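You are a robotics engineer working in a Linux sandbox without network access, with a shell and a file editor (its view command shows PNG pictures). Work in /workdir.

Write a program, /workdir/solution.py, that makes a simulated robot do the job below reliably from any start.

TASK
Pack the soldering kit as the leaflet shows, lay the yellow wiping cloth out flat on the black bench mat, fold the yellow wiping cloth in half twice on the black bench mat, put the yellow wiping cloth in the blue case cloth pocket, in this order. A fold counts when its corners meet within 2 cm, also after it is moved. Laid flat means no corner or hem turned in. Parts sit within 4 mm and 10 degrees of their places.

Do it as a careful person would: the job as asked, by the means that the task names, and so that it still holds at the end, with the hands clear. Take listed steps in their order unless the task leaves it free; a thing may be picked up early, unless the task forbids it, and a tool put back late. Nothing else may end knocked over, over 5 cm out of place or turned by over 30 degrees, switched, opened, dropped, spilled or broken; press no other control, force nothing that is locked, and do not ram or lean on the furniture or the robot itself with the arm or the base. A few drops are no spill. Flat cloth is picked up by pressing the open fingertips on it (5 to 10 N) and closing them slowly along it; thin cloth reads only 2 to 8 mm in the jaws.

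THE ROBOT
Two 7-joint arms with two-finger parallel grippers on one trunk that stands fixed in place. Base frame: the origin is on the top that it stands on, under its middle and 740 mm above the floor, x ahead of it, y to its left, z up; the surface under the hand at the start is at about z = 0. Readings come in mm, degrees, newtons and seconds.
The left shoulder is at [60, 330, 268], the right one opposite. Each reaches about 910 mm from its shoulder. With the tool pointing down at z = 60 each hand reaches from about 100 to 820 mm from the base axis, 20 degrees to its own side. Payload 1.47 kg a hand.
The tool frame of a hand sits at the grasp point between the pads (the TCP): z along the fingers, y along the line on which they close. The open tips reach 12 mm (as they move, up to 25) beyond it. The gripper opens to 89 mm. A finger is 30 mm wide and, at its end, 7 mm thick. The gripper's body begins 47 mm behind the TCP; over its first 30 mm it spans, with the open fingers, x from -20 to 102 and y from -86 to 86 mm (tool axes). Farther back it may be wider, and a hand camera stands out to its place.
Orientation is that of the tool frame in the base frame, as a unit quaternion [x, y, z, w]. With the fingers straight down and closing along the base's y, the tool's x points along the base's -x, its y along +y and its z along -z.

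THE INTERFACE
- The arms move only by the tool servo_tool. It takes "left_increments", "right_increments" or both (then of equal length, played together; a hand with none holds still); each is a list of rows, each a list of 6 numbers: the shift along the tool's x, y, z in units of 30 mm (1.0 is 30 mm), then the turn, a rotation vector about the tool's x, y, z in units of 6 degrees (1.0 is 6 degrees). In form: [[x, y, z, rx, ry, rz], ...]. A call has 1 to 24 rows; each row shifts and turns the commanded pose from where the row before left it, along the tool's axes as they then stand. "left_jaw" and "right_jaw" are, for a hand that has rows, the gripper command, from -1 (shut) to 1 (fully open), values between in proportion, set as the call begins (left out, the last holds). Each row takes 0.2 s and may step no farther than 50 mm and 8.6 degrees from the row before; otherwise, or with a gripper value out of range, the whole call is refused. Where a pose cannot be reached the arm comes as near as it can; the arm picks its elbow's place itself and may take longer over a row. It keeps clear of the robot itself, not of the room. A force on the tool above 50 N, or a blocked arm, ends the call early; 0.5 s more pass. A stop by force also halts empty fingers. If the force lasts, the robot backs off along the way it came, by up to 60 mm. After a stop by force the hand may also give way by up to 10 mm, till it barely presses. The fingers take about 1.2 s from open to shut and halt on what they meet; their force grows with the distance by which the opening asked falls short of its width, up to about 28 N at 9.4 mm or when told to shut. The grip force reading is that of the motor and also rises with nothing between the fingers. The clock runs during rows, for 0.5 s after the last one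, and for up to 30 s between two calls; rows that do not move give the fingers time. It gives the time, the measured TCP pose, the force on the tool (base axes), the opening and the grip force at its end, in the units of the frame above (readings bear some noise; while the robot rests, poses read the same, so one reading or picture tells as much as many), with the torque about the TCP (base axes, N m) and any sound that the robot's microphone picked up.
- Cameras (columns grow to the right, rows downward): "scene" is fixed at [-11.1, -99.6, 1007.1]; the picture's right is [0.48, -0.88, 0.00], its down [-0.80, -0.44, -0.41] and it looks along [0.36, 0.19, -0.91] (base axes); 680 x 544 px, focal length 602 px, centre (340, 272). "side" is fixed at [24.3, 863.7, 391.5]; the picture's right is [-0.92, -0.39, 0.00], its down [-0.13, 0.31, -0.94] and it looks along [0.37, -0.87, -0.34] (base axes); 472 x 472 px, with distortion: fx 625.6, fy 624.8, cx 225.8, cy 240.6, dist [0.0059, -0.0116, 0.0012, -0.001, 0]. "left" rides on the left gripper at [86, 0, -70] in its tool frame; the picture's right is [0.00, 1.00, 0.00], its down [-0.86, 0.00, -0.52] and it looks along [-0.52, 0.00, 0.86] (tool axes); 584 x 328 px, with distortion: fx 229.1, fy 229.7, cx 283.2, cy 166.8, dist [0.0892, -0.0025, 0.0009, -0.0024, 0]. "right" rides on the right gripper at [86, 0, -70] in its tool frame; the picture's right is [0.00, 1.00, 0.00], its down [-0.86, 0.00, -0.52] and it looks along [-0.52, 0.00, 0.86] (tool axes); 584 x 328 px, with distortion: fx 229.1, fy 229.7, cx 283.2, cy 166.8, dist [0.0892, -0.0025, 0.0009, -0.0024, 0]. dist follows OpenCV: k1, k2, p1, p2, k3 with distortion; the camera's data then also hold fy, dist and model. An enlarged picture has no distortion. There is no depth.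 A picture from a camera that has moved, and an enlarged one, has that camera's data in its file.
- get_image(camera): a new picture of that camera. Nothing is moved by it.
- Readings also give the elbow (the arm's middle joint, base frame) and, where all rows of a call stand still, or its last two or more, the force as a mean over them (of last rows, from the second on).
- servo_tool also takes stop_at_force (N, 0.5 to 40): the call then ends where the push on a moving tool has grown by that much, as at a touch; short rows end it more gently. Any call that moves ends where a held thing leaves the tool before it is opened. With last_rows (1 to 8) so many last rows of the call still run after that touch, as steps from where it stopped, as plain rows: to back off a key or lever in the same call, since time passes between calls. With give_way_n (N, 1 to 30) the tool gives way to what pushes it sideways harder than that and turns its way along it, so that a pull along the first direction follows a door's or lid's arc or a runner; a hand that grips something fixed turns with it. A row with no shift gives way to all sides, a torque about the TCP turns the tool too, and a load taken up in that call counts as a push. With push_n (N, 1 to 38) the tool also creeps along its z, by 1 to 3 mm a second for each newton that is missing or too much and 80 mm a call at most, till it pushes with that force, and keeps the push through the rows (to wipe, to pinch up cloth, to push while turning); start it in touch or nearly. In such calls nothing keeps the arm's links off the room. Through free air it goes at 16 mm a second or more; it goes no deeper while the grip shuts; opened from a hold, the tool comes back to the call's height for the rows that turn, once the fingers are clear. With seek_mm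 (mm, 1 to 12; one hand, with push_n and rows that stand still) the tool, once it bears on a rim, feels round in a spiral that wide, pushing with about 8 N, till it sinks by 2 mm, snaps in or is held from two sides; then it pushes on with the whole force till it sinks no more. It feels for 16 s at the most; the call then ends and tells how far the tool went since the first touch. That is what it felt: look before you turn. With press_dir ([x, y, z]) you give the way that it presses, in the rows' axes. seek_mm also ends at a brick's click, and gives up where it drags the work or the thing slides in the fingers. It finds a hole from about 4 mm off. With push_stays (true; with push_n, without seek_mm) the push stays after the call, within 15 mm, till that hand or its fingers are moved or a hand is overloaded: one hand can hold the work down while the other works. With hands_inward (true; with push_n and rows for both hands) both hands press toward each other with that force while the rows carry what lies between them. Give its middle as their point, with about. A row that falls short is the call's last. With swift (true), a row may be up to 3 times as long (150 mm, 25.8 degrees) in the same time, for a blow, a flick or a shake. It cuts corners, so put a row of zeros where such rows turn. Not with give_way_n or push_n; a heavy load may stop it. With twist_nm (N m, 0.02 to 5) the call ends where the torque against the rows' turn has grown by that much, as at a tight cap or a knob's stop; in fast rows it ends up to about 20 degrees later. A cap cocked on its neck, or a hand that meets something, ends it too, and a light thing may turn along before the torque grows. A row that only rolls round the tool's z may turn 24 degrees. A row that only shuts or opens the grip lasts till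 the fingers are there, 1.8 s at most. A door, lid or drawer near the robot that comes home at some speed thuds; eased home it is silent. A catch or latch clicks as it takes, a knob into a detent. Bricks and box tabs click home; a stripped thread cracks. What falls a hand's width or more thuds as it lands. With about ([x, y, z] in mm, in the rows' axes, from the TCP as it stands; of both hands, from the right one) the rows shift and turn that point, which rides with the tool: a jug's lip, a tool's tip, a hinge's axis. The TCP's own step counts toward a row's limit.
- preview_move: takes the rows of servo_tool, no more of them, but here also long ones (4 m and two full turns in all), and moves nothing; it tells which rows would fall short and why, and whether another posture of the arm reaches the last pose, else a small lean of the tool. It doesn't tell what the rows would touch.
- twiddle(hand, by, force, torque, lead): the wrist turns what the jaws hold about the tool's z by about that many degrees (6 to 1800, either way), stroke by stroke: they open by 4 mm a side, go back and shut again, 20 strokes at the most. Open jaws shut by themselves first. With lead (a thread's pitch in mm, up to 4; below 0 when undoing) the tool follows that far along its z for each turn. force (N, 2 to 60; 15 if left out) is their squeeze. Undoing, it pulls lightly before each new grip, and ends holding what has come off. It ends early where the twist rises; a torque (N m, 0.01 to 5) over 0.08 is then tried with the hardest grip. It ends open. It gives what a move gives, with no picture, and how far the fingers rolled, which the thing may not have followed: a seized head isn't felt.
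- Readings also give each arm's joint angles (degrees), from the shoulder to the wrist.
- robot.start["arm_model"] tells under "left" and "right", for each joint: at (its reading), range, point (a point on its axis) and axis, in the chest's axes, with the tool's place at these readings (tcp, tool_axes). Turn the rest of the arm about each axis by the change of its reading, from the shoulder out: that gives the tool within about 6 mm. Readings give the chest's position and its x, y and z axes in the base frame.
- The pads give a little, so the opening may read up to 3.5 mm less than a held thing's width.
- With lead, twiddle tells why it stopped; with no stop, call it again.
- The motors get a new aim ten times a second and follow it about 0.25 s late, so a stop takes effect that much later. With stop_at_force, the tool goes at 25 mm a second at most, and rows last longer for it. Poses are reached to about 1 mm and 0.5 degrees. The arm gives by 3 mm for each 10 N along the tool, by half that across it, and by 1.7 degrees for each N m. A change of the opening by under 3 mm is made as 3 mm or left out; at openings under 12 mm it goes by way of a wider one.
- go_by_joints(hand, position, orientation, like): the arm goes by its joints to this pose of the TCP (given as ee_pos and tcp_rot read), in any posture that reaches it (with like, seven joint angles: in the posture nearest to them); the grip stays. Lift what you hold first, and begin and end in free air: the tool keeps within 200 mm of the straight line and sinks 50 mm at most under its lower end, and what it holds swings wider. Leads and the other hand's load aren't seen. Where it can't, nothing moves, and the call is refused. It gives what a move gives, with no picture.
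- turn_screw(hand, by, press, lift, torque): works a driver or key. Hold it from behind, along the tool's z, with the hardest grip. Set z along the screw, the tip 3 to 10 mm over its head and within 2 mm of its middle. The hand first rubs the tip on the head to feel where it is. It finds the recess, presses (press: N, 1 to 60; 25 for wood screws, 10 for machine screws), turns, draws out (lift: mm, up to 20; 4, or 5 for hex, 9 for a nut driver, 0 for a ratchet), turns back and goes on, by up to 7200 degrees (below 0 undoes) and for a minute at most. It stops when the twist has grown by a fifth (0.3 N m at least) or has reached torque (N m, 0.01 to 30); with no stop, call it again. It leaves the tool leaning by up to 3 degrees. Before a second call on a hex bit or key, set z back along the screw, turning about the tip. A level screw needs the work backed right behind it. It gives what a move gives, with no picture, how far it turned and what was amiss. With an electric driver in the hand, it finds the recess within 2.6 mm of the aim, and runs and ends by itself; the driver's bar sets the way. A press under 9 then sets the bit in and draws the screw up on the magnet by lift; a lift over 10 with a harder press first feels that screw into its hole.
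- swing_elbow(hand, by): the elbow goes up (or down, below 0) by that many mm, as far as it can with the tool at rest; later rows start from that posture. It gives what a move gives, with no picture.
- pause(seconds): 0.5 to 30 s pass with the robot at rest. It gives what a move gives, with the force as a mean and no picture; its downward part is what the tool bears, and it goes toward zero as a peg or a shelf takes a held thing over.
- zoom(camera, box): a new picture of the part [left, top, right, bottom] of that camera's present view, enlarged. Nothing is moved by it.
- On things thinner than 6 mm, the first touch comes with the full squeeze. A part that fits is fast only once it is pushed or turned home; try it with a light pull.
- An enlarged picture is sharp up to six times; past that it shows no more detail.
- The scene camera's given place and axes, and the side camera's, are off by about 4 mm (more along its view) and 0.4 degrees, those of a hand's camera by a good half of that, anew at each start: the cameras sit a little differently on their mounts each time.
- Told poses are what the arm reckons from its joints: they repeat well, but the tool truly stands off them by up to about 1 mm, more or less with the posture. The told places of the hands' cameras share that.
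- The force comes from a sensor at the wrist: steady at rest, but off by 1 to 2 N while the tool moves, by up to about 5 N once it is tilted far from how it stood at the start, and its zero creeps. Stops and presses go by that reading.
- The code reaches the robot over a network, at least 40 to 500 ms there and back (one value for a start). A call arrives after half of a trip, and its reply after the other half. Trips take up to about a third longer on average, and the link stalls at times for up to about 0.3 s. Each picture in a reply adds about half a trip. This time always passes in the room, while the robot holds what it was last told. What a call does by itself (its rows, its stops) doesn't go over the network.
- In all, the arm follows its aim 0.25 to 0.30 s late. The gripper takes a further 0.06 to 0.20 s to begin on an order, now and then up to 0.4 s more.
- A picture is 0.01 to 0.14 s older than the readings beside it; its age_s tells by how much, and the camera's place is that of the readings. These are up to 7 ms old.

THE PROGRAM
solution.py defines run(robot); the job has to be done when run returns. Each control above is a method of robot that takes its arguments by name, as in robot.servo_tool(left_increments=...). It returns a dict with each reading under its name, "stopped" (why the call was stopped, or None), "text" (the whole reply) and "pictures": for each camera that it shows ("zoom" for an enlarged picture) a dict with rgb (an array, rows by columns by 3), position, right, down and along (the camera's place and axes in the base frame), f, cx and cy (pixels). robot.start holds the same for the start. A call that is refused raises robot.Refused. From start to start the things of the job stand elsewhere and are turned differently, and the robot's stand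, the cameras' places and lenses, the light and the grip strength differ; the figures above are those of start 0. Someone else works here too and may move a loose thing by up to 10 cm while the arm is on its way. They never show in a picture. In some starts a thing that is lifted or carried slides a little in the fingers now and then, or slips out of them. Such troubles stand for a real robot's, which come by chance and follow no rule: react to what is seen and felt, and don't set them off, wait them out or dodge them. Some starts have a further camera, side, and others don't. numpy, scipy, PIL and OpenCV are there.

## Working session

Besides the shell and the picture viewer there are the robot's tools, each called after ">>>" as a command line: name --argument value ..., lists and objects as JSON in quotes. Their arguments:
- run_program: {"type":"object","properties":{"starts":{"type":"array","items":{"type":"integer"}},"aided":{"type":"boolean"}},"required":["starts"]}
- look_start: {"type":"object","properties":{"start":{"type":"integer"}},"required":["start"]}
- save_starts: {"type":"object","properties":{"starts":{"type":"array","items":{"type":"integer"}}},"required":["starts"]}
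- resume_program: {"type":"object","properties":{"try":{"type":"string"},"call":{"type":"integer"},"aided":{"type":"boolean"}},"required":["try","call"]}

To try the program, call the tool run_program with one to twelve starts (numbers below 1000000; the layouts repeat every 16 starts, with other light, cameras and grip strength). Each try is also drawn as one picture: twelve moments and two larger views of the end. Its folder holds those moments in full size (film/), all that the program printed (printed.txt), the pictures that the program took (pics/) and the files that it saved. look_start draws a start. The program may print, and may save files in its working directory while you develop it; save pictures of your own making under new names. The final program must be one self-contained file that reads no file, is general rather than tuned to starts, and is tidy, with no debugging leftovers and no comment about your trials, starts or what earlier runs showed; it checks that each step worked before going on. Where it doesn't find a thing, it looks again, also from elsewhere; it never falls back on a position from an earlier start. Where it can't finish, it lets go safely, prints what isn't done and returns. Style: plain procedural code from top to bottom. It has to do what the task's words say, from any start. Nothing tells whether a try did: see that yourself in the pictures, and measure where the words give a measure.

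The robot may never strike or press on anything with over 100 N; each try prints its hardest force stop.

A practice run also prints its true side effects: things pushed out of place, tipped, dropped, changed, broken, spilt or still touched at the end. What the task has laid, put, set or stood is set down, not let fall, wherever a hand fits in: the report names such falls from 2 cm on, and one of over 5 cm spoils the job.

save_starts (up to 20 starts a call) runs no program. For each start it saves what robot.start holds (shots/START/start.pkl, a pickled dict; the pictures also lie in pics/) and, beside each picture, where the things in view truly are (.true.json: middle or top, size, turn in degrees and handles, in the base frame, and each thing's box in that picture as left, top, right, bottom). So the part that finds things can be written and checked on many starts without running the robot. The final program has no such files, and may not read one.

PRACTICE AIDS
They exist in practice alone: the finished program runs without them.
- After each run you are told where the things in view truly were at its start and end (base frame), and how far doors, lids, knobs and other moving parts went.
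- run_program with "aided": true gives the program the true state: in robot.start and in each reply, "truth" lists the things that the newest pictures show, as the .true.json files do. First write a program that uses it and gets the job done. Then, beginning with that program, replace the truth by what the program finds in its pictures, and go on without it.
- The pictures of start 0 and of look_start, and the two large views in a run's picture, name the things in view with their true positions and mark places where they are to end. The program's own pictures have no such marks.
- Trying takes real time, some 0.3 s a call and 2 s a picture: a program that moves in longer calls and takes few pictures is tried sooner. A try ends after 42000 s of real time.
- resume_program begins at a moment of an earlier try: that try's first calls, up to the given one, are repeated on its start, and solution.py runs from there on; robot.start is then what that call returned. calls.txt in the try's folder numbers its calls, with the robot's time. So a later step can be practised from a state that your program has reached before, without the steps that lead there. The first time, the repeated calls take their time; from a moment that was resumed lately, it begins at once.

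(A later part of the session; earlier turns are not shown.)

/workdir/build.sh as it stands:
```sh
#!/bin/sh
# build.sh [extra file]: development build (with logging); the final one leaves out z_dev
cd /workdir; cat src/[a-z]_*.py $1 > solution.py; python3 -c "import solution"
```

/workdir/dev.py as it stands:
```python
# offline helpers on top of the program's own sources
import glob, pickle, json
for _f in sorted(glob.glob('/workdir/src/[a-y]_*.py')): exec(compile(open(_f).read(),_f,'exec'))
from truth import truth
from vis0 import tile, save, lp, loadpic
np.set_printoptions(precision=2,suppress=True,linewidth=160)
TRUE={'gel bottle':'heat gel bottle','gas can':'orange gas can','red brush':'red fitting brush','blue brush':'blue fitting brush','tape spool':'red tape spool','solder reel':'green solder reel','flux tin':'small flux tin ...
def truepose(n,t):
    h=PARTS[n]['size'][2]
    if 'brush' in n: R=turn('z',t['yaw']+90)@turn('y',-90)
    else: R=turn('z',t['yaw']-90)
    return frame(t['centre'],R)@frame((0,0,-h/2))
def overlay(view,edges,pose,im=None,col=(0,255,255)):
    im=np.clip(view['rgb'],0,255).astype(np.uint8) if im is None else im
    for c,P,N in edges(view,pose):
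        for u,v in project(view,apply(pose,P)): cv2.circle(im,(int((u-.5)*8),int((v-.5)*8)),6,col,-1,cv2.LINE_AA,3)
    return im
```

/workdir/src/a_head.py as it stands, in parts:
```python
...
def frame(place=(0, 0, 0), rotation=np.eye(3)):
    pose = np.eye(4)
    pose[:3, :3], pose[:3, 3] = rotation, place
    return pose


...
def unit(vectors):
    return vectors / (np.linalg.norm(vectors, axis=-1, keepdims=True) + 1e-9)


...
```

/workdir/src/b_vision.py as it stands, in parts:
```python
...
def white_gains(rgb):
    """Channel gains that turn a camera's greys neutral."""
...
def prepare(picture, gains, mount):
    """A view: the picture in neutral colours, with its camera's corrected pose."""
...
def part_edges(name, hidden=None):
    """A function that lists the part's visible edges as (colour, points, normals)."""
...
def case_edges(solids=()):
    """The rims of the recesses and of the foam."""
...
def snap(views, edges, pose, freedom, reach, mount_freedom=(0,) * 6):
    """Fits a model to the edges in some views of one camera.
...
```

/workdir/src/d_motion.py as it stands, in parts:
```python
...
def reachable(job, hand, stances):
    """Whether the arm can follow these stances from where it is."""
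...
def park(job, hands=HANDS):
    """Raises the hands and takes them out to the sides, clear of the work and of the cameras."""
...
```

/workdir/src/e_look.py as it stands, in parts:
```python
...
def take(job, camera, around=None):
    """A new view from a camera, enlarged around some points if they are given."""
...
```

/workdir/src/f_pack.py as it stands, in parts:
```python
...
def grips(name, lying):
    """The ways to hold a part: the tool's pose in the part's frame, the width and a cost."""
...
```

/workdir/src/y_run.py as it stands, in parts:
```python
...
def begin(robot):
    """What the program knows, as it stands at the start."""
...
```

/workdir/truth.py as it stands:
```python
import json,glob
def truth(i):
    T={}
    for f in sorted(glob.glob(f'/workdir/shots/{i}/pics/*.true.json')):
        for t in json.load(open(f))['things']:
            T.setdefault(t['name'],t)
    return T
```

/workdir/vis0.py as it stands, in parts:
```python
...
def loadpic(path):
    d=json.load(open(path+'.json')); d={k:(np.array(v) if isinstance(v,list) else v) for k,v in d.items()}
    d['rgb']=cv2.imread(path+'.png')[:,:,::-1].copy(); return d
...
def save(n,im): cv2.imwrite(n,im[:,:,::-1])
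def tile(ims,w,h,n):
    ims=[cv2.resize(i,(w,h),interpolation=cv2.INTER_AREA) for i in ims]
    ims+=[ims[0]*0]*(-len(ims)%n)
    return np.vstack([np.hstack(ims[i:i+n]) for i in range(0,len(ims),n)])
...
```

View /workdir/runs/007_start0/film.png

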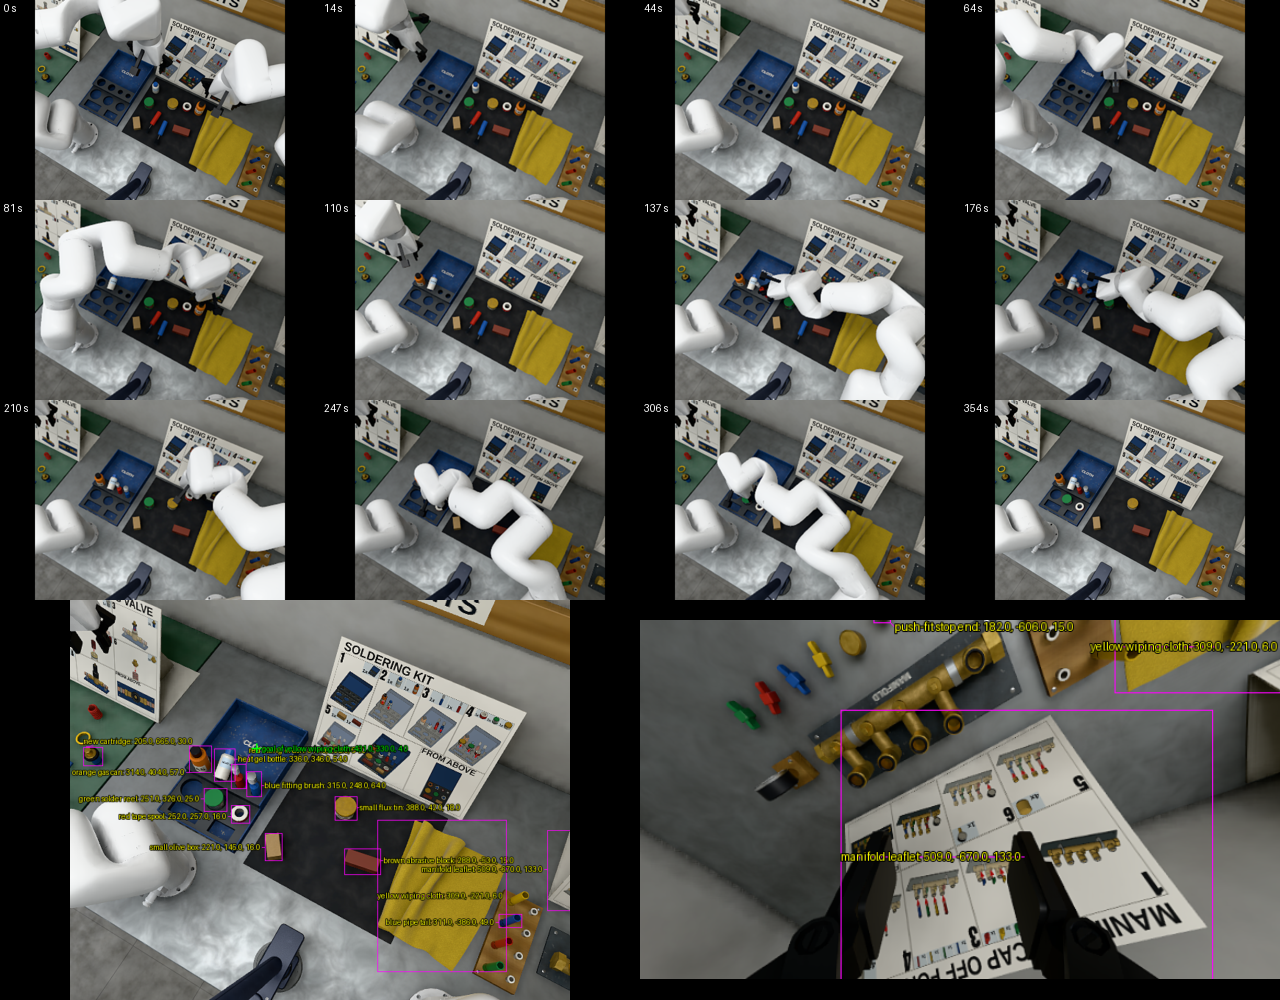

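```bash
cd /workdir && ls -la --time-style=full-iso solution.py runs/007_start0 runs/007_start0/pics/*.png | cut -c24-; awk '{print $4}' runs/007_start0/calls.txt | sort | uniq -c; uptime
```

```text
t 277938 1970-01-01 00:00:00.000000000 +0000 runs/007_start0/pics/000_left.png
t 260082 1970-01-01 00:00:00.000000000 +0000 runs/007_start0/pics/000_right.png
t 624356 1970-01-01 00:00:00.000000000 +0000 runs/007_start0/pics/000_scene.png
t 384580 1970-01-01 00:00:00.000000000 +0000 runs/007_start0/pics/000_side.png
t 637793 1970-01-01 00:00:00.000000000 +0000 runs/007_start0/pics/004_scene.png
t 243966 1970-01-01 00:00:00.000000000 +0000 runs/007_start0/pics/010_zoom.png
t 249662 1970-01-01 00:00:00.000000000 +0000 runs/007_start0/pics/014_zoom.png
t 258713 1970-01-01 00:00:00.000000000 +0000 runs/007_start0/pics/018_zoom.png
t 598430 1970-01-01 00:00:00.000000000 +0000 runs/007_start0/pics/024_zoom.png
t 621424 1970-01-01 00:00:00.000000000 +0000 runs/007_start0/pics/025_zoom.png
t 270946 1970-01-01 00:00:00.000000000 +0000 runs/007_start0/pics/033_left.png
t 254179 1970-01-01 00:00:00.000000000 +0000 runs/007_start0/pics/041_zoom.png
t 268174 1970-01-01 00:00:00.000000000 +0000 runs/007_start0/pics/042_left.png
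t 283905 1970-01-01 00:00:00.000000000 +0000 runs/007_start0/pics/055_left.png
t 264492 1970-01-01 00:00:00.000000000 +0000 runs/007_start0/pics/064_zoom.png
t 266965 1970-01-01 00:00:00.000000000 +0000 runs/007_start0/pics/065_left.png
t 236031 1970-01-01 00:00:00.000000000 +0000 runs/007_start0/pics/081_right.png
t 241048 1970-01-01 00:00:00.000000000 +0000 runs/007_start0/pics/091_zoom.png
t 245813 1970-01-01 00:00:00.000000000 +0000 runs/007_start0/pics/092_right.png
t 225789 1970-01-01 00:00:00.000000000 +0000 runs/007_start0/pics/105_right.png
t 246263 1970-01-01 00:00:00.000000000 +0000 runs/007_start0/pics/115_zoom.png
t 246441 1970-01-01 00:00:00.000000000 +0000 runs/007_start0/pics/116_right.png
t 235655 1970-01-01 00:00:00.000000000 +0000 runs/007_start0/pics/132_right.png
t 220952 1970-01-01 00:00:00.000000000 +0000 runs/007_start0/pics/140_zoom.png
t 239315 1970-01-01 00:00:00.000000000 +0000 runs/007_start0/pics/141_right.png
t 230722 1970-01-01 00:00:00.000000000 +0000 runs/007_start0/pics/206_right.png
t 233465 1970-01-01 00:00:00.000000000 +0000 runs/007_start0/pics/214_zoom.png
t 230435 1970-01-01 00:00:00.000000000 +0000 runs/007_start0/pics/215_right.png
t  47616 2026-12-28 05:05:56.806351055 +0000 solution.py



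t    4096 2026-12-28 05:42:10.475121726 +0000 .
t    4096 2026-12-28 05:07:51.063034864 +0000 ..
t    8289 1970-01-01 00:00:00.000000000 +0000 calls.txt
t    4096 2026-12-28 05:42:10.367121722 +0000 film
t 1573445 1970-01-01 00:00:00.000000000 +0000 film.png
t    1985 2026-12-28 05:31:09.113234430 +0000 log.txt
t    4096 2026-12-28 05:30:49.751498191 +0000 pics
t      62 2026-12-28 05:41:11.184687505 +0000 printed.txt
t   47616 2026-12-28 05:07:51.072537184 +0000 solution.py
     13 get_image
    229 preview_move
     98 servo_tool
     11 zoom
 05:42:33 up  1:20,  0 users,  load average: 0.44, 0.11, 0.04
```

```bash
cd /workdir && python3 -c "
from vis0 import *
ims=[cv2.imread('runs/007_start0/pics/%s.png'%n)[:,:,::-1] for n in ['033_left','041_zoom','042_left','064_zoom','065_left','081_right','091_zoom','092_right','140_zoom','141_right','214_zoom','215_right']]
print([i.shape for i in ims])
save('v/a.png',tile(ims,584,328,3))"
```

```text
[(328, 584, 3), (327, 584, 3), (328, 584, 3), (327, 584, 3), (328, 584, 3), (328, 584, 3), (327, 584, 3), (328, 584, 3), (327, 584, 3), (328, 584, 3), (327, 584, 3), (328, 584, 3)]
```

View /workdir/v/a.png

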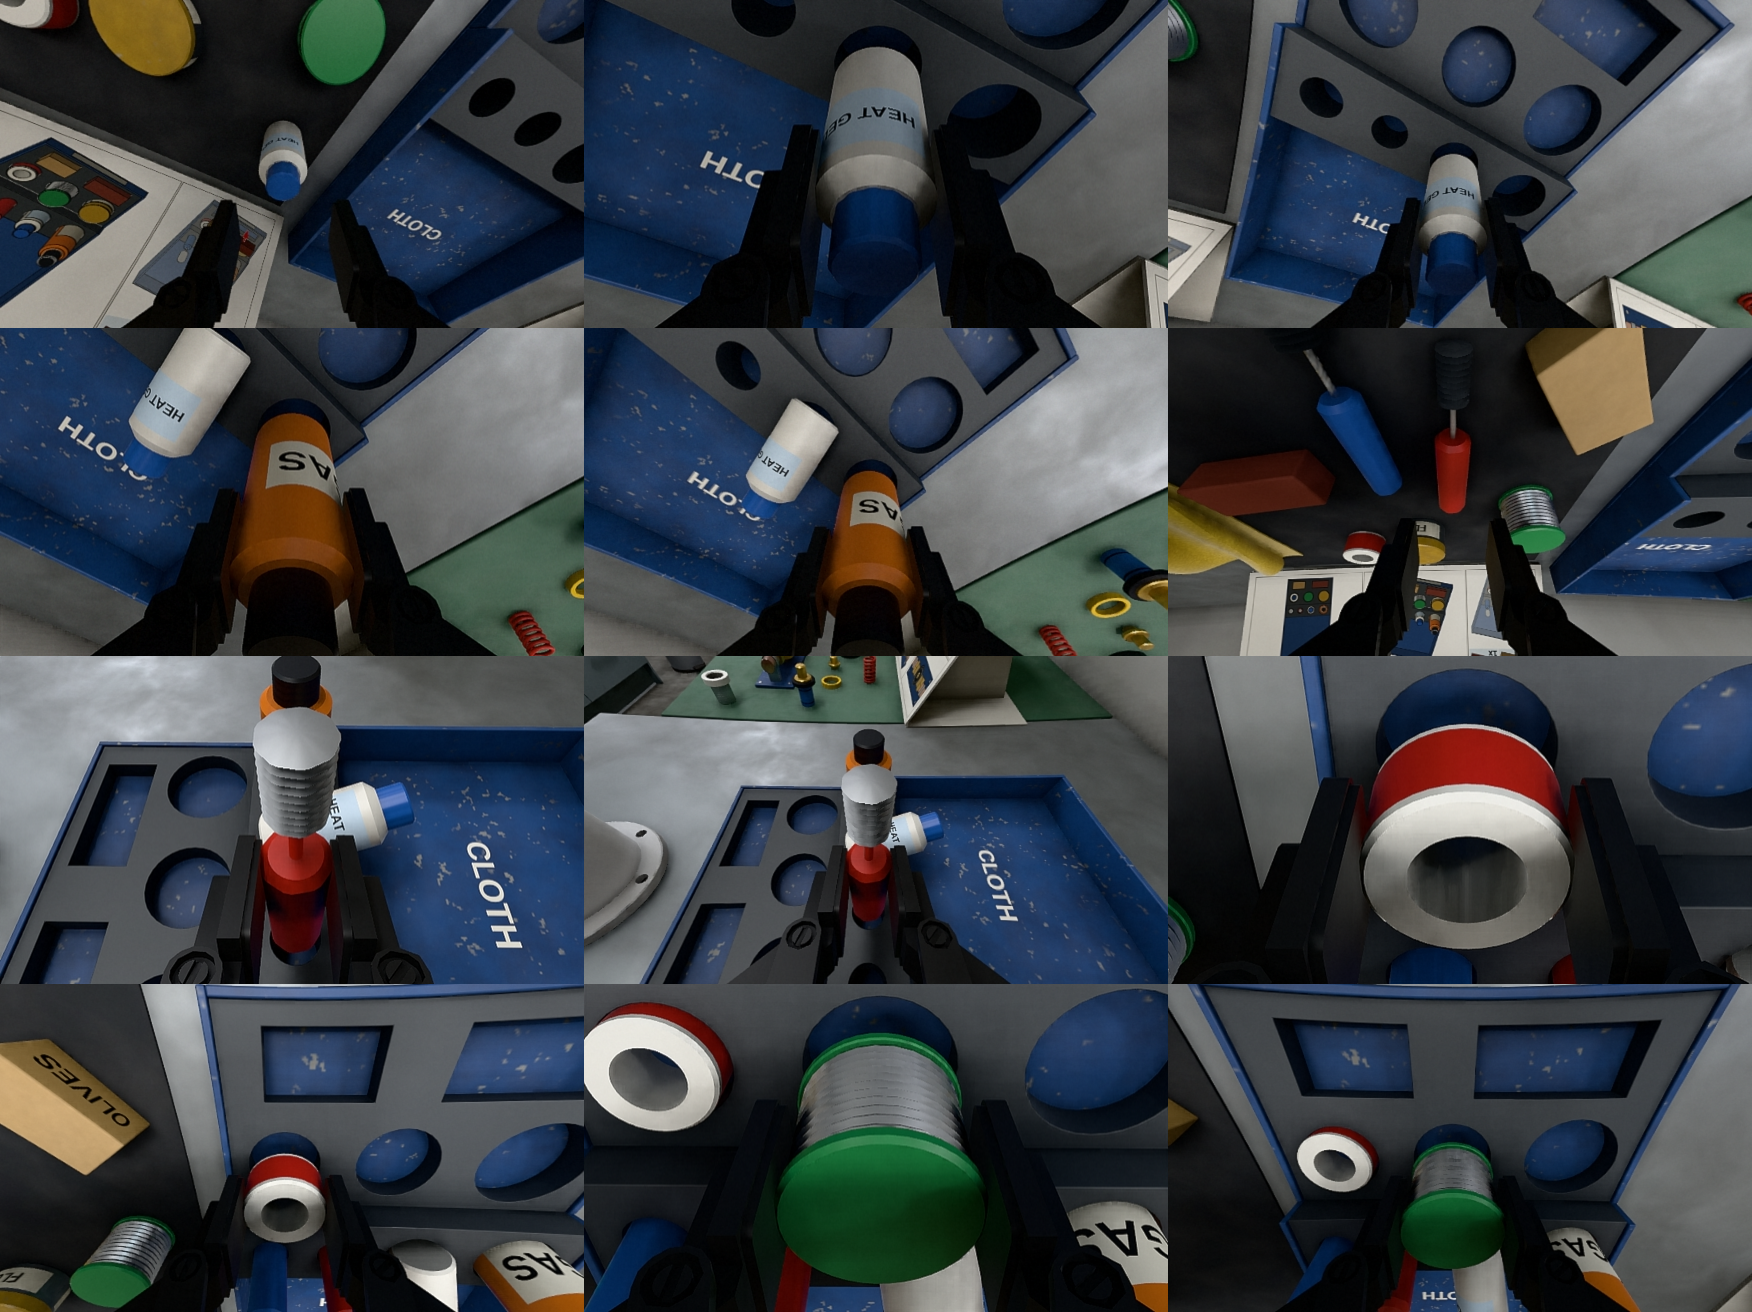

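```bash
cd /workdir
cat > src/z_dev.py <<'E'


import pickle, traceback, time, os
np.set_printoptions(precision=1, suppress=True, linewidth=200)
_T0 = time.time()
_STATE = {}
def log(*a):
    with open('log.txt', 'a') as f:
        print('[%4d %5.1f #%d]' % (time.time() - _T0, _STATE.get('time', 0), _STATE.get('n', 0)), *[round(x, 2) if isinstance(x, float) else x for x in a], file=f)
def start_number():
    return int(os.getcwd().split('start')[-1].split('_')[0].split('/')[0])
class Spy:
    def __init__(self, robot):
        self.robot, self.start, self.Refused = robot, robot.start, robot.Refused
    def __getattr__(self, name):
        def call(**k):
            t = time.time()
            _STATE['n'] = _STATE.get('n', 0) + 1
            r = getattr(self.robot, name)(**k)
            _STATE['time'] = r.get('time', _STATE.get('time', 0))
            with open('spy.txt', 'a') as f:
                print('#%d %s real %.1f sim %.1f' % (_STATE['n'], name, time.time() - t, _STATE['time']), {a: (len(b) if 'incr' in a else b) for a, b in k.items()},
                      r['text'].replace('\n', ' | ') if name in ('preview_move', 'servo_tool') else '', file=f)
            return r
        return call
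_run = run
def run(robot):
    _run(Spy(robot))
E
cat > e1.py <<'E'

def run(robot):
    robot=Spy(robot); job=begin(robot)
    log('start', time.time()%10000, os.getcwd())
    pickle.dump(robot.start['arm_model'],open('arm.pkl','wb'))
    park(job)
    log('parked')
    A=lambda *a: np.array(a,float)
    s=start_number()
    ways={0:[[A(388,42,200,0,0,0),A(388,42,40,0,0,0),A(388,42,170,0,0,0),A(253,400,170,0,0,0),A(253,400,40,0,0,0)],
             [A(388,42,200,0,0,0),A(388,42,40,0,0,0),A(388,42,170,0,0,0),A(253,326,170,0,0,0),A(253,326,40,0,0,0)],
             [A(388,42,200,0,0,0),A(388,42,40,0,0,0),A(388,42,170,0,0,0),A(253,257,170,0,0,0),A(253,257,40,0,0,0)]],
          16:[[A(388,42,200,0,12,0),A(388,42,40,0,12,0),A(388,42,170,0,12,0),A(253,400,170,0,12,0),A(253,400,40,0,12,0)],
             [A(388,42,200,0,0,0),A(388,42,40,0,0,0),A(388,42,170,0,0,0),A(320,330,170,0,0,0),A(253,400,170,0,0,0),A(253,400,40,0,0,0)],
             [A(253,400,200,0,0,0),A(253,400,40,0,0,0)]],
          32:[[A(288,-53,200,90,0,0),A(288,-53,40,90,0,0),A(288,-53,170,90,0,0),A(197,378,170,90,0,0),A(197,378,40,90,0,0)],
             [A(288,-53,200,90,0,0),A(288,-53,40,90,0,0),A(288,-53,170,90,0,0),A(197,275,170,90,0,0),A(197,275,40,90,0,0)],
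             [A(288,-53,200,90,0,0),A(288,-53,40,90,0,0),A(288,-53,170,90,0,0),A(320,200,170,90,0,0),A(320,378,170,90,0,0),A(197,378,170,90,0,0),A(197,378,40,90,0,0)]]}
    for w in ways.get(s,ways[0]): log(reachable(job,'left',w))
    robot.pause(seconds=10); log('paused')
    time.sleep(0)
    take(job,'scene'); log('pic', time.time()%10000)
E
./build.sh e1.py
```

```text
(no output)
```

>>> run_program --starts '[0,16,32]'

```text
start 0: the program ran to its end; ended at 20 s after 7 calls; force stops 0; side effects: none; picture: runs/008_start0/film.png
truly, at the start (base frame, mm): orange gas can middle [416.0, -84.0, 55.0], turned -84.0 degrees; heat gel bottle middle [418.0, 152.0, 40.0], turned -45.0 degrees; red fitting brush middle [262.0, 80.0, 13.0], turned -93.0 degrees; blue fitting brush middle [235.0, 25.0, 13.0], turned -85.0 degrees; small flux tin middle [388.0, 42.0, 18.0], turned 101.0 degrees; green solder reel middle [335.0, 143.0, 23.0], turned 116.0 degrees; red tape spool middle [408.0, -26.0, 14.0], turned -177.0 degrees; brown abrasive block middle [288.0, -53.0, 15.0], turned -81.0 degrees; small olive box middle [221.0, 145.0, 16.0], turned 37.0 degrees; yellow wiping cloth middle [309.0, -221.0, 6.0], its own corners [[175.0, -148.0, 3.0], [168.0, -327.0, 1.0], [441.0, -354.0, 1.0], [446.0, -119.0, 4.0]], 64% lying open; black bench mat top [322.0, 0.0, 2.0], turned 90.0 degrees; blue case cloth pocket top [431.0, 330.0, 4.0], turned 90.0 degrees; soldering kit leaflet middle [595.0, -10.0, 133.0], turned -90.0 degrees; yellow pipe tail middle [363.0, -386.0, 49.0], turned 90.0 degrees; blue pipe tail middle [311.0, -386.0, 49.0], turned 90.0 degrees; blue soldering case middle [345.0, 330.0, 19.0], turned -90.0 degrees
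truly, at the end (base frame, mm): orange gas can middle [416.0, -84.0, 55.0], turned -84.0 degrees; heat gel bottle middle [418.0, 152.0, 40.0], turned -45.0 degrees; red fitting brush middle [262.0, 80.0, 13.0], turned -93.0 degrees; blue fitting brush middle [235.0, 25.0, 13.0], turned -85.0 degrees; small flux tin middle [388.0, 42.0, 18.0], turned 101.0 degrees; green solder reel middle [335.0, 143.0, 23.0], turned 116.0 degrees; red tape spool middle [408.0, -26.0, 14.0], turned -177.0 degrees; brown abrasive block middle [288.0, -53.0, 15.0], turned -81.0 degrees; small olive box middle [221.0, 145.0, 16.0], turned 37.0 degrees; yellow wiping cloth middle [309.0, -221.0, 6.0], its own corners [[175.0, -148.0, 3.0], [168.0, -327.0, 1.0], [441.0, -354.0, 1.0], [446.0, -119.0, 4.0]], 64% lying open; black bench mat top [322.0, 0.0, 2.0], turned 90.0 degrees; blue case cloth pocket top [431.0, 330.0, 4.0], turned 90.0 degrees; manifold leaflet middle [509.0, -670.0, 133.0], turned -90.0 degrees; new cartridge middle [205.0, 665.0, 30.0], turned 90.0 degrees; blue pipe tail middle [311.0, -386.0, 49.0], turned 90.0 degrees; yellow pipe tail middle [363.0, -386.0, 49.0], turned 90.0 degrees

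start 16: the program ran to its end; ended at 20 s after 7 calls; force stops 0; side effects: none; picture: runs/008_start16/film.png
truly, at the start (base frame, mm): orange gas can middle [416.0, -84.0, 55.0], turned -84.0 degrees; heat gel bottle middle [418.0, 152.0, 40.0], turned -45.0 degrees; red fitting brush middle [262.0, 80.0, 13.0], turned -93.0 degrees; blue fitting brush middle [235.0, 25.0, 13.0], turned -85.0 degrees; small flux tin middle [388.0, 42.0, 18.0], turned 101.0 degrees; green solder reel middle [335.0, 143.0, 23.0], turned 116.0 degrees; red tape spool middle [408.0, -26.0, 14.0], turned -177.0 degrees; brown abrasive block middle [288.0, -53.0, 15.0], turned -81.0 degrees; small olive box middle [221.0, 145.0, 16.0], turned 37.0 degrees; yellow wiping cloth middle [309.0, -221.0, 6.0], its own corners [[175.0, -148.0, 3.0], [168.0, -327.0, 1.0], [441.0, -354.0, 1.0], [446.0, -119.0, 4.0]], 64% lying open; black bench mat top [322.0, 0.0, 2.0], turned 90.0 degrees; blue case cloth pocket top [431.0, 330.0, 4.0], turned 90.0 degrees; yellow pipe tail middle [363.0, -386.0, 49.0], turned 90.0 degrees; blue pipe tail middle [311.0, -386.0, 49.0], turned 90.0 degrees; soldering kit leaflet middle [595.0, -10.0, 133.0], turned -90.0 degrees; red pipe tail middle [259.0, -386.0, 49.0], turned 90.0 degrees
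truly, at the end (base frame, mm): orange gas can middle [416.0, -84.0, 55.0], turned -84.0 degrees; heat gel bottle middle [418.0, 152.0, 40.0], turned -45.0 degrees; red fitting brush middle [262.0, 80.0, 13.0], turned -93.0 degrees; blue fitting brush middle [235.0, 25.0, 13.0], turned -85.0 degrees; small flux tin middle [388.0, 42.0, 18.0], turned 101.0 degrees; green solder reel middle [335.0, 143.0, 23.0], turned 116.0 degrees; red tape spool middle [408.0, -26.0, 14.0], turned -177.0 degrees; brown abrasive block middle [288.0, -53.0, 15.0], turned -81.0 degrees; small olive box middle [221.0, 145.0, 16.0], turned 37.0 degrees; yellow wiping cloth middle [309.0, -221.0, 6.0], its own corners [[175.0, -148.0, 3.0], [168.0, -327.0, 1.0], [441.0, -354.0, 1.0], [446.0, -119.0, 4.0]], 64% lying open; black bench mat top [322.0, 0.0, 2.0], turned 90.0 degrees; blue case cloth pocket top [431.0, 330.0, 4.0], turned 90.0 degrees; manifold leaflet middle [509.0, -670.0, 133.0], turned -90.0 degrees; blue pipe tail middle [311.0, -386.0, 49.0], turned 90.0 degrees; push-fit stop end middle [182.0, -606.0, 15.0], turned 90.0 degrees; yellow pipe tail middle [363.0, -386.0, 49.0], turned 90.0 degrees

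start 32: the program ran to its end; ended at 20 s after 7 calls; force stops 0; side effects: none; picture: runs/008_start32/film.png
truly, at the start (base frame, mm): orange gas can middle [416.0, -84.0, 55.0], turned -84.0 degrees; heat gel bottle middle [418.0, 152.0, 40.0], turned -45.0 degrees; red fitting brush middle [262.0, 80.0, 13.0], turned -93.0 degrees; blue fitting brush middle [235.0, 25.0, 13.0], turned -85.0 degrees; small flux tin middle [388.0, 42.0, 18.0], turned 101.0 degrees; green solder reel middle [335.0, 143.0, 23.0], turned 116.0 degrees; red tape spool middle [408.0, -26.0, 14.0], turned -177.0 degrees; brown abrasive block middle [288.0, -53.0, 15.0], turned -81.0 degrees; small olive box middle [221.0, 145.0, 16.0], turned 37.0 degrees; yellow wiping cloth middle [309.0, -221.0, 6.0], its own corners [[175.0, -148.0, 3.0], [168.0, -327.0, 1.0], [441.0, -354.0, 1.0], [446.0, -119.0, 4.0]], 64% lying open; black bench mat top [322.0, 0.0, 2.0], turned 90.0 degrees; blue case cloth pocket top [431.0, 330.0, 4.0], turned 90.0 degrees; soldering kit leaflet middle [595.0, -10.0, 133.0], turned -90.0 degrees; yellow pipe tail middle [363.0, -386.0, 49.0], turned 90.0 degrees; blue pipe tail middle [311.0, -386.0, 49.0], turned 90.0 degrees; red pipe tail middle [259.0, -386.0, 49.0], turned 90.0 degrees
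truly, at the end (base frame, mm): orange gas can middle [416.0, -84.0, 55.0], turned -84.0 degrees; heat gel bottle middle [418.0, 152.0, 40.0], turned -45.0 degrees; red fitting brush middle [262.0, 80.0, 13.0], turned -93.0 degrees; blue fitting brush middle [235.0, 25.0, 13.0], turned -85.0 degrees; small flux tin middle [388.0, 42.0, 18.0], turned 101.0 degrees; green solder reel middle [335.0, 143.0, 23.0], turned 116.0 degrees; red tape spool middle [408.0, -26.0, 14.0], turned -177.0 degrees; brown abrasive block middle [288.0, -53.0, 15.0], turned -81.0 degrees; small olive box middle [221.0, 145.0, 16.0], turned 37.0 degrees; yellow wiping cloth middle [309.0, -221.0, 6.0], its own corners [[175.0, -148.0, 3.0], [168.0, -327.0, 1.0], [441.0, -354.0, 1.0], [446.0, -119.0, 4.0]], 64% lying open; black bench mat top [322.0, 0.0, 2.0], turned 90.0 degrees; blue case cloth pocket top [431.0, 330.0, 4.0], turned 90.0 degrees; manifold leaflet middle [509.0, -670.0, 133.0], turned -90.0 degrees; new cartridge middle [205.0, 665.0, 30.0], turned 90.0 degrees; push-fit stop end middle [194.0, -553.0, 15.0], turned 90.0 degrees; blue pipe tail middle [311.0, -386.0, 49.0], turned 90.0 degrees
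```

```bash
cd /workdir; for d in runs/008* runs/009* runs/010*; do echo $d; cat $d/log.txt; cut -c1-900 $d/spy.txt; done
```

```text
runs/008_start0
[   0   0.0 #0] start 6683.73 /workdir/runs/008_start0
[  15   7.0 #2] parked
[  17   7.0 #3] True
[  18   7.0 #4] True
[  19   7.0 #5] True
[  47  19.2 #6] paused
[  49  19.2 #7] pic 6733.51
#1 servo_tool real 8.0 sim 3.5 {'left_increments': 13} time: 3.5 | left_ee_pos: [330.0, 590.4, 349.8] | left_tcp_rot: [-0.257, 0.966, -0.002, 0.001] | left_force: [0.2, -0.1, -0.2] | left_ft_torque: [0.01, 0.02, 0.0] | left_opening: 88.8 | left_grasp_force: 0.1 | left_joint angles: [38.0, -47.0, -52.8, 114.1, -35.8, 97.2, -159.3] | left_elbow: [-66.0, 481.8, 491.0] | right_ee_pos: [366.5, -138.0, 310.1] | right_tcp_rot: [0.0, 1.0, 0.0, 0.0] | right_force: [0.1, 0.1, -0.1] | right_ft_torque: [-0.01, 0.02, 0.0] | right_opening: 88.8 | right_grasp_force: 0.1 | right_joint angles: [62.8, -25.7, -24.9, 125.6, -10.7, 78.1, -137.7] | right_elbow: [40.9, -415.0, 553.1] | left joints allow a turn about the tool's z of: [50.0, -360.0] | chest position: [-0.0, 0.0, 267.8] | chest axes: [[1.0, 0.0, 0.0], [0.0, 1.0, 0.0], [0.0, 0.0, 1.0]]
#2 servo_tool real 7.5 sim 7.0 {'right_increments': 13} time: 7.0 | left_ee_pos: [330.1, 590.0, 349.9] | left_tcp_rot: [-0.256, 0.967, -0.001, 0.001] | left_force: [0.0, -0.1, -0.2] | left_ft_torque: [0.01, 0.0, 0.0] | left_opening: 88.8 | left_grasp_force: 0.1 | left_joint angles: [38.0, -47.0, -52.7, 114.1, -35.8, 97.1, -159.3] | left_elbow: [-65.9, 480.9, 491.1] | right_ee_pos: [329.9, -590.5, 349.5] | right_tcp_rot: [0.259, 0.966, 0.0, 0.002] | right_force: [0.3, 0.3, -0.1] | right_ft_torque: [-0.04, 0.04, 0.0] | right_opening: 88.8 | right_grasp_force: 0.1 | right_joint angles: [38.1, -47.3, -52.6, 114.3, -36.1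, 97.2, -158.9] | right_elbow: [-67.0, -481.9, 490.3] | right joints allow a turn about the tool's z of: [360.0, -50.0] | chest position: [-0.0, 0.0, 267.8] | chest axes: [[1.0, -0.0001, 0.0], [0.0001, 1.0, 0.0], [0.0, 0.0, 1.0]]
#3 preview_move real 1.9 sim 7.0 {'left_increments': 5} every row is in reach
#4 preview_move real 1.1 sim 7.0 {'left_increments': 5} every row is in reach
#5 preview_move real 1.3 sim 7.0 {'left_increments': 5} every row is in reach
#6 pause real 27.3 sim 19.2 {'seconds': 10} 
#7 get_image real 2.8 sim 19.2 {'camera': 'scene'} 
runs/008_start16
[   0   0.0 #0] start 6684.22 /workdir/runs/008_start16
[  15   6.9 #2] parked
[  17   6.9 #3] True
[  18   6.9 #4] True
[  19   6.9 #5] True
[  44  19.4 #6] paused
[  47  19.4 #7] pic 6731.53
#1 servo_tool real 7.8 sim 3.4 {'left_increments': 12} time: 3.4 | left_ee_pos: [330.0, 590.2, 350.1] | left_tcp_rot: [-0.258, 0.966, -0.002, 0.0] | left_force: [-0.2, -0.3, 0.0] | left_ft_torque: [0.05, -0.03, 0.0] | left_opening: 88.7 | left_grasp_force: 0.1 | left_joint angles: [27.1, -38.0, -49.9, 115.0, -27.9, 91.6, -166.8] | left_elbow: [-58.9, 436.1, 519.9] | right_ee_pos: [415.8, -202.4, 267.0] | right_tcp_rot: [-0.001, 1.0, -0.001, 0.001] | right_force: [0.0, 0.1, -0.1] | right_ft_torque: [-0.01, 0.0, 0.0] | right_opening: 88.7 | right_grasp_force: 0.0 | right_joint angles: [79.8, -31.8, -49.5, 128.5, -24.7, 74.9, -138.3] | right_elbow: [77.2, -461.0, 535.0] | left joints allow a turn about the tool's z of: [50.0, -360.0] | chest position: [0.1, -0.2, 268.1] | chest axes: [[1.0, 0.0001, 0.0], [-0.0001, 1.0, 0.0], [0.0, 0.0, 1.0]]
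#2 servo_tool real 7.1 sim 6.9 {'right_increments': 12} time: 6.9 | left_ee_pos: [330.0, 589.7, 350.4] | left_tcp_rot: [-0.258, 0.966, 0.0, -0.001] | left_force: [0.1, -0.3, 0.0] | left_ft_torque: [0.04, 0.01, 0.0] | left_opening: 88.7 | left_grasp_force: 0.1 | left_joint angles: [27.0, -38.0, -49.7, 115.1, -28.0, 91.5, -166.8] | left_elbow: [-59.0, 435.1, 520.1] | right_ee_pos: [329.1, -590.2, 349.9] | right_tcp_rot: [0.26, 0.966, -0.002, -0.001] | right_force: [-0.1, -0.4, -0.4] | right_ft_torque: [0.05, -0.01, 0.0] | right_opening: 88.7 | right_grasp_force: 0.1 | right_joint angles: [46.2, -54.9, -52.9, 113.0, -42.2, 103.5, -152.7] | right_elbow: [-63.1, -518.9, 463.2] | right joints allow a turn about the tool's z of: [360.0, -50.0] | chest position: [0.1, -0.2, 268.1] | chest axes: [[1.0, 0.0, 0.0], [0.0, 1.0, 0.0], [0.0, 0.0, 1.0]]
#3 preview_move real 1.9 sim 6.9 {'left_increments': 5} every row is in reach
#4 preview_move real 1.2 sim 6.9 {'left_increments': 6} every row is in reach
#5 preview_move real 1.3 sim 6.9 {'left_increments': 2} every row is in reach
#6 pause real 25.0 sim 19.4 {'seconds': 10} 
#7 get_image real 2.8 sim 19.4 {'camera': 'scene'} 
runs/008_start32
[   0   0.0 #0] start 6685.17 /workdir/runs/008_start32
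[  17   6.8 #2] parked
[  20   6.8 #3] False
[  22   6.8 #4] False
[  25   6.8 #5] False
[  50  18.8 #6] paused
[  52  18.8 #7] pic 6737.57
#1 servo_tool real 9.3 sim 3.5 {'left_increments': 13} time: 3.5 | left_ee_pos: [329.7, 590.1, 349.5] | left_tcp_rot: [-0.259, 0.966, -0.002, -0.001] | left_force: [-0.1, -0.2, 0.1] | left_ft_torque: [0.01, -0.01, 0.0] | left_opening: 88.8 | left_grasp_force: 0.1 | left_joint angles: [38.7, -47.5, -52.9, 113.9, -36.1, 97.7, -158.6] | left_elbow: [-66.1, 484.0, 488.9] | right_ee_pos: [423.6, -185.9, 274.7] | right_tcp_rot: [0.0, 1.0, 0.0, -0.001] | right_force: [0.2, 0.1, -0.2] | right_ft_torque: [-0.02, 0.02, 0.0] | right_opening: 88.8 | right_grasp_force: 0.0 | right_joint angles: [81.4, -28.0, -50.1, 125.3, -21.9, 74.8, -139.0] | right_elbow: [84.1, -442.9, 541.9] | left joints allow a turn about the tool's z of: [50.0, -360.0] | chest position: [0.1, -0.2, 267.9] | chest axes: [[1.0, 0.0001, 0.0], [-0.0001, 1.0, 0.0], [0.0, 0.0, 1.0]]
#2 servo_tool real 7.7 sim 6.8 {'right_increments': 12} time: 6.8 | left_ee_pos: [329.5, 589.8, 349.2] | left_tcp_rot: [-0.259, 0.966, -0.002, -0.001] | left_force: [0.0, -0.2, -0.1] | left_ft_torque: [0.01, 0.01, -0.01] | left_opening: 88.8 | left_grasp_force: 0.0 | left_joint angles: [38.6, -47.6, -52.8, 114.1, -36.2, 97.7, -158.6] | left_elbow: [-66.1, 484.0, 488.9] | right_ee_pos: [329.3, -591.0, 350.1] | right_tcp_rot: [0.258, 0.966, 0.001, -0.001] | right_force: [-0.3, 0.1, -0.3] | right_ft_torque: [-0.02, -0.05, 0.01] | right_opening: 88.8 | right_grasp_force: 0.1 | right_joint angles: [46.3, -55.0, -53.1, 112.8, -42.1, 103.5, -153.0] | right_elbow: [-63.1, -520.0, 462.0] | right joints allow a turn about the tool's z of: [360.0, -50.0] | chest position: [0.1, -0.2, 267.9] | chest axes: [[1.0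, -0.0001, 0.0], [0.0001, 1.0, 0.0], [0.0, 0.0, 1.0]]
#3 preview_move real 3.2 sim 6.8 {'left_increments': 5} left hand would fall short: row 4, 5 (row 4: the arm would meet the robot's body; short by 66.0 mm and 0.0 degrees; no clear posture reaches the last pose from here; it does with the tool turned by [-15.0, 0.0, 0.0] degrees about the base axes)
#4 preview_move real 2.1 sim 6.8 {'left_increments': 5} left hand would fall short: row 5 (row 5: joint 2, 4 at its end (1 is at the shoulder); short by 48.0 mm and 0.0 degrees; no clear posture reaches the last pose from here; it does with the tool turned by [-11.0, 11.0, 0.0] degrees about the base axes)
#5 preview_move real 2.9 sim 6.8 {'left_increments': 7} left hand would fall short: row 7 (row 7: the arm would meet the robot's body; short by 79.0 mm and 0.0 degrees; no clear posture reaches the last pose from here; it does with the tool turned by [-15.0, 0.0, 0.0] degrees about the base axes)
#6 pause real 24.8 sim 18.8 {'seconds': 10} 
#7 get_image real 2.3 sim 18.8 {'camera': 'scene'} 
runs/009*
runs/010*cat: 'runs/009*/log.txt': No such file or directory
cut: 'runs/009*/spy.txt': No such file or directory
cat: 'runs/010*/log.txt': No such file or directory
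cut: 'runs/010*/spy.txt': No such file or directory
```

```bash
cd /workdir
python3 -c "
import pickle,pprint
a=pickle.load(open('runs/008_start0/arm.pkl','rb')); pprint.pprint(a['left'],width=200)"
cat > t6.py <<'E'
from dev import *
d='runs/007_start0/pics/'
p0=loadpic(d+'000_left'); g=white_gains(p0['rgb'])
print({k:v for k,v in loadpic(d+'041_zoom').items() if k!='rgb'})
MOUNT=frame((86,0,-70),np.column_stack([[0,1,0],unit(np.array([-.857,0,-.515])),unit(np.array([-.515,0,.857]))]))
v0=prepare(p0,g,np.eye(4)); T0=frame([365.4,141,327.4],Rotation.from_quat([-0.001,1,0,0]).as_matrix()); M=np.linalg.inv(T0)@v0['pose']; print(M)
views=[prepare(loadpic(d+n+'_zoom'),g,np.eye(4)) for n in('010','014','018')]
case,mount,s=snap(views,case_edges(),frame((345,330,0)),(20,20,0,0,0,5),10,(2,2,2,.2,.2,.2)); print(case[:3,3],mount,s)
ims=[]
for name,z,full,h in(('gel bottle','041_zoom','042_left',66.4),('gas can','064_zoom','065_left',80.9)):
    v=prepare(loadpic(d+z),g,mount); T=v['pose']@np.linalg.inv(mount)@np.linalg.inv(M)
    grip=next(grips(name,False))[0]
    exp=T@np.linalg.inv(grip)
    for fr in((3,.7,1.5,0,1.5,0),(3,3,5,0,0,0),(3,3,5,3,3,0)):
        pose,_,s=snap([v],part_edges(name),exp,fr,3.5)
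        e=np.linalg.inv(exp)@pose
        print(name,fr,e[:3,3],Rotation.from_matrix(e[:3,:3]).as_rotvec(degrees=True),s)
    im=overlay(v,part_edges(name),exp,col=(255,0,255)); ims.append(overlay(v,part_edges(name),pose,im))
save('v/a.png',tile(ims,1168,654,1))
E
python3 t6.py
```

```text
{'at': [61.34, -25.84, -23.42, 123.17, -10.11, 80.93, -138.31],
 'axis': [[0.0, 0.0, -1.0], [0.8775, 0.4797, 0.0], [0.209, -0.3824, -0.9001], [0.6336, 0.754, -0.1732], [-0.7379, 0.6563, 0.1576], [0.6646, 0.7472, 0.0002], [-0.0001, -0.0002, 1.0]],
 'point': [[60.0, 330.0, 0.0], [60.0, 330.0, 0.0], [-1.2, 442.0, 263.8], [37.9, 414.0, 284.7], [308.6, 191.4, 306.1], [308.6, 191.4, 306.1], [365.4, 140.9, 209.1]],
 'range': [[-175.0, 175.0], [-116.0, 118.0], [-175.0, 175.0], [-3.0, 181.0], [-175.0, 175.0], [-95.0, 178.0], [-175.0, 175.0]],
 'slides': [False, False, False, False, False, False, False],
 'tcp': [365.4, 140.9, 59.3],
 'tool_axes': [[-1.0, -0.0006, -0.0001], [-0.0006, 1.0, 0.0002], [0.0001, 0.0002, -1.0]]}
{'position': array([242.3, 297.8, 187.2]), 'right': array([-0.5 ,  0.86,  0.  ]), 'down': array([0.74, 0.43, 0.52]), 'along': array([ 0.45,  0.26, -0.85]), 'f': 413.6, 'cx': 289.3, 'cy': 69.5, 'age_s': 0.031}
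[[ -0.    -0.86  -0.52  85.1 ]
 [  1.     0.    -0.    -0.43]
 [  0.    -0.52   0.85 -70.4 ]
 [  0.     0.     0.     1.  ]]
[345.48 329.7    0.  ] [[ 1.    0.    0.   -1.27]
 [-0.    1.   -0.   -2.63]
 [-0.    0.    1.    1.16]
 [ 0.    0.    0.    1.  ]] 0.957391304347826
gel bottle (3, 0.7, 1.5, 0, 1.5, 0) [ 2.66 -0.29 -4.88] [-0.    1.59  0.  ] 0.5774647887323944
gel bottle (3, 3, 5, 0, 0, 0) [ 2.15 -0.26 -3.09] [-0.  0.  0.] 0.5454545454545454
gel bottle (3, 3, 5, 3, 3, 0) [ 3.06 -0.05 -5.86] [0.72 1.95 0.  ] 0.6197183098591549
gas can (3, 0.7, 1.5, 0, 1.5, 0) [ 1.77 -0.12  0.9 ] [-0.   -1.54  0.  ] 0.5
gas can (3, 3, 5, 0, 0, 0) [ 3.15 -0.51 -2.61] [-0.  0.  0.] 0.5773809523809523
gas can (3, 3, 5, 3, 3, 0) [ 2.26  0.12 -0.37] [ 0.73 -1.14 -0.  ] 0.6566265060240963
```

View /workdir/v/a.png

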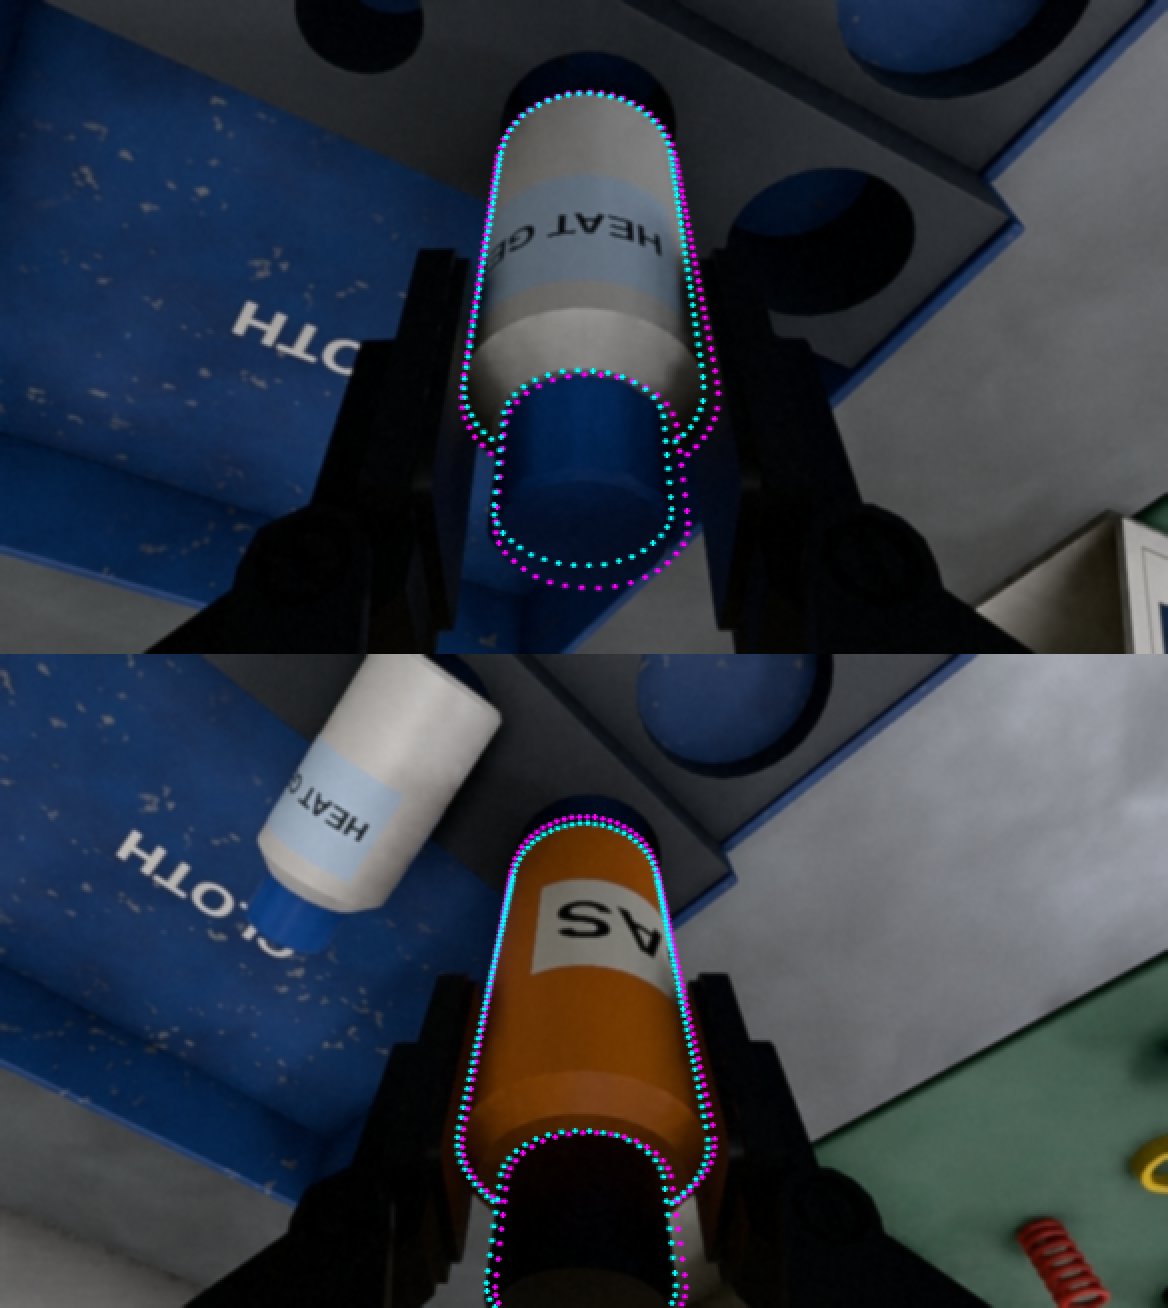

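```bash
cd /workdir && cat > t7.py <<'E'
from dev import *
d='runs/007_start0/pics/'
ims=[]
for n,box in(('041_zoom',(200,0,400,327)),('064_zoom',(200,0,400,327)),('091_zoom',(190,0,390,327)),('115_zoom',(190,0,390,327))):
    im=loadpic(d+n)['rgb'][box[1]:box[3],box[0]:box[2]]
    im=(255*(im/255.)**.5).astype(np.uint8)
    ims.append(cv2.resize(im,None,fx=2.4,fy=2.4,interpolation=cv2.INTER_CUBIC))
save('v/a.png',np.hstack(ims))
E
python3 t7.py
```

```text
(no output)
```

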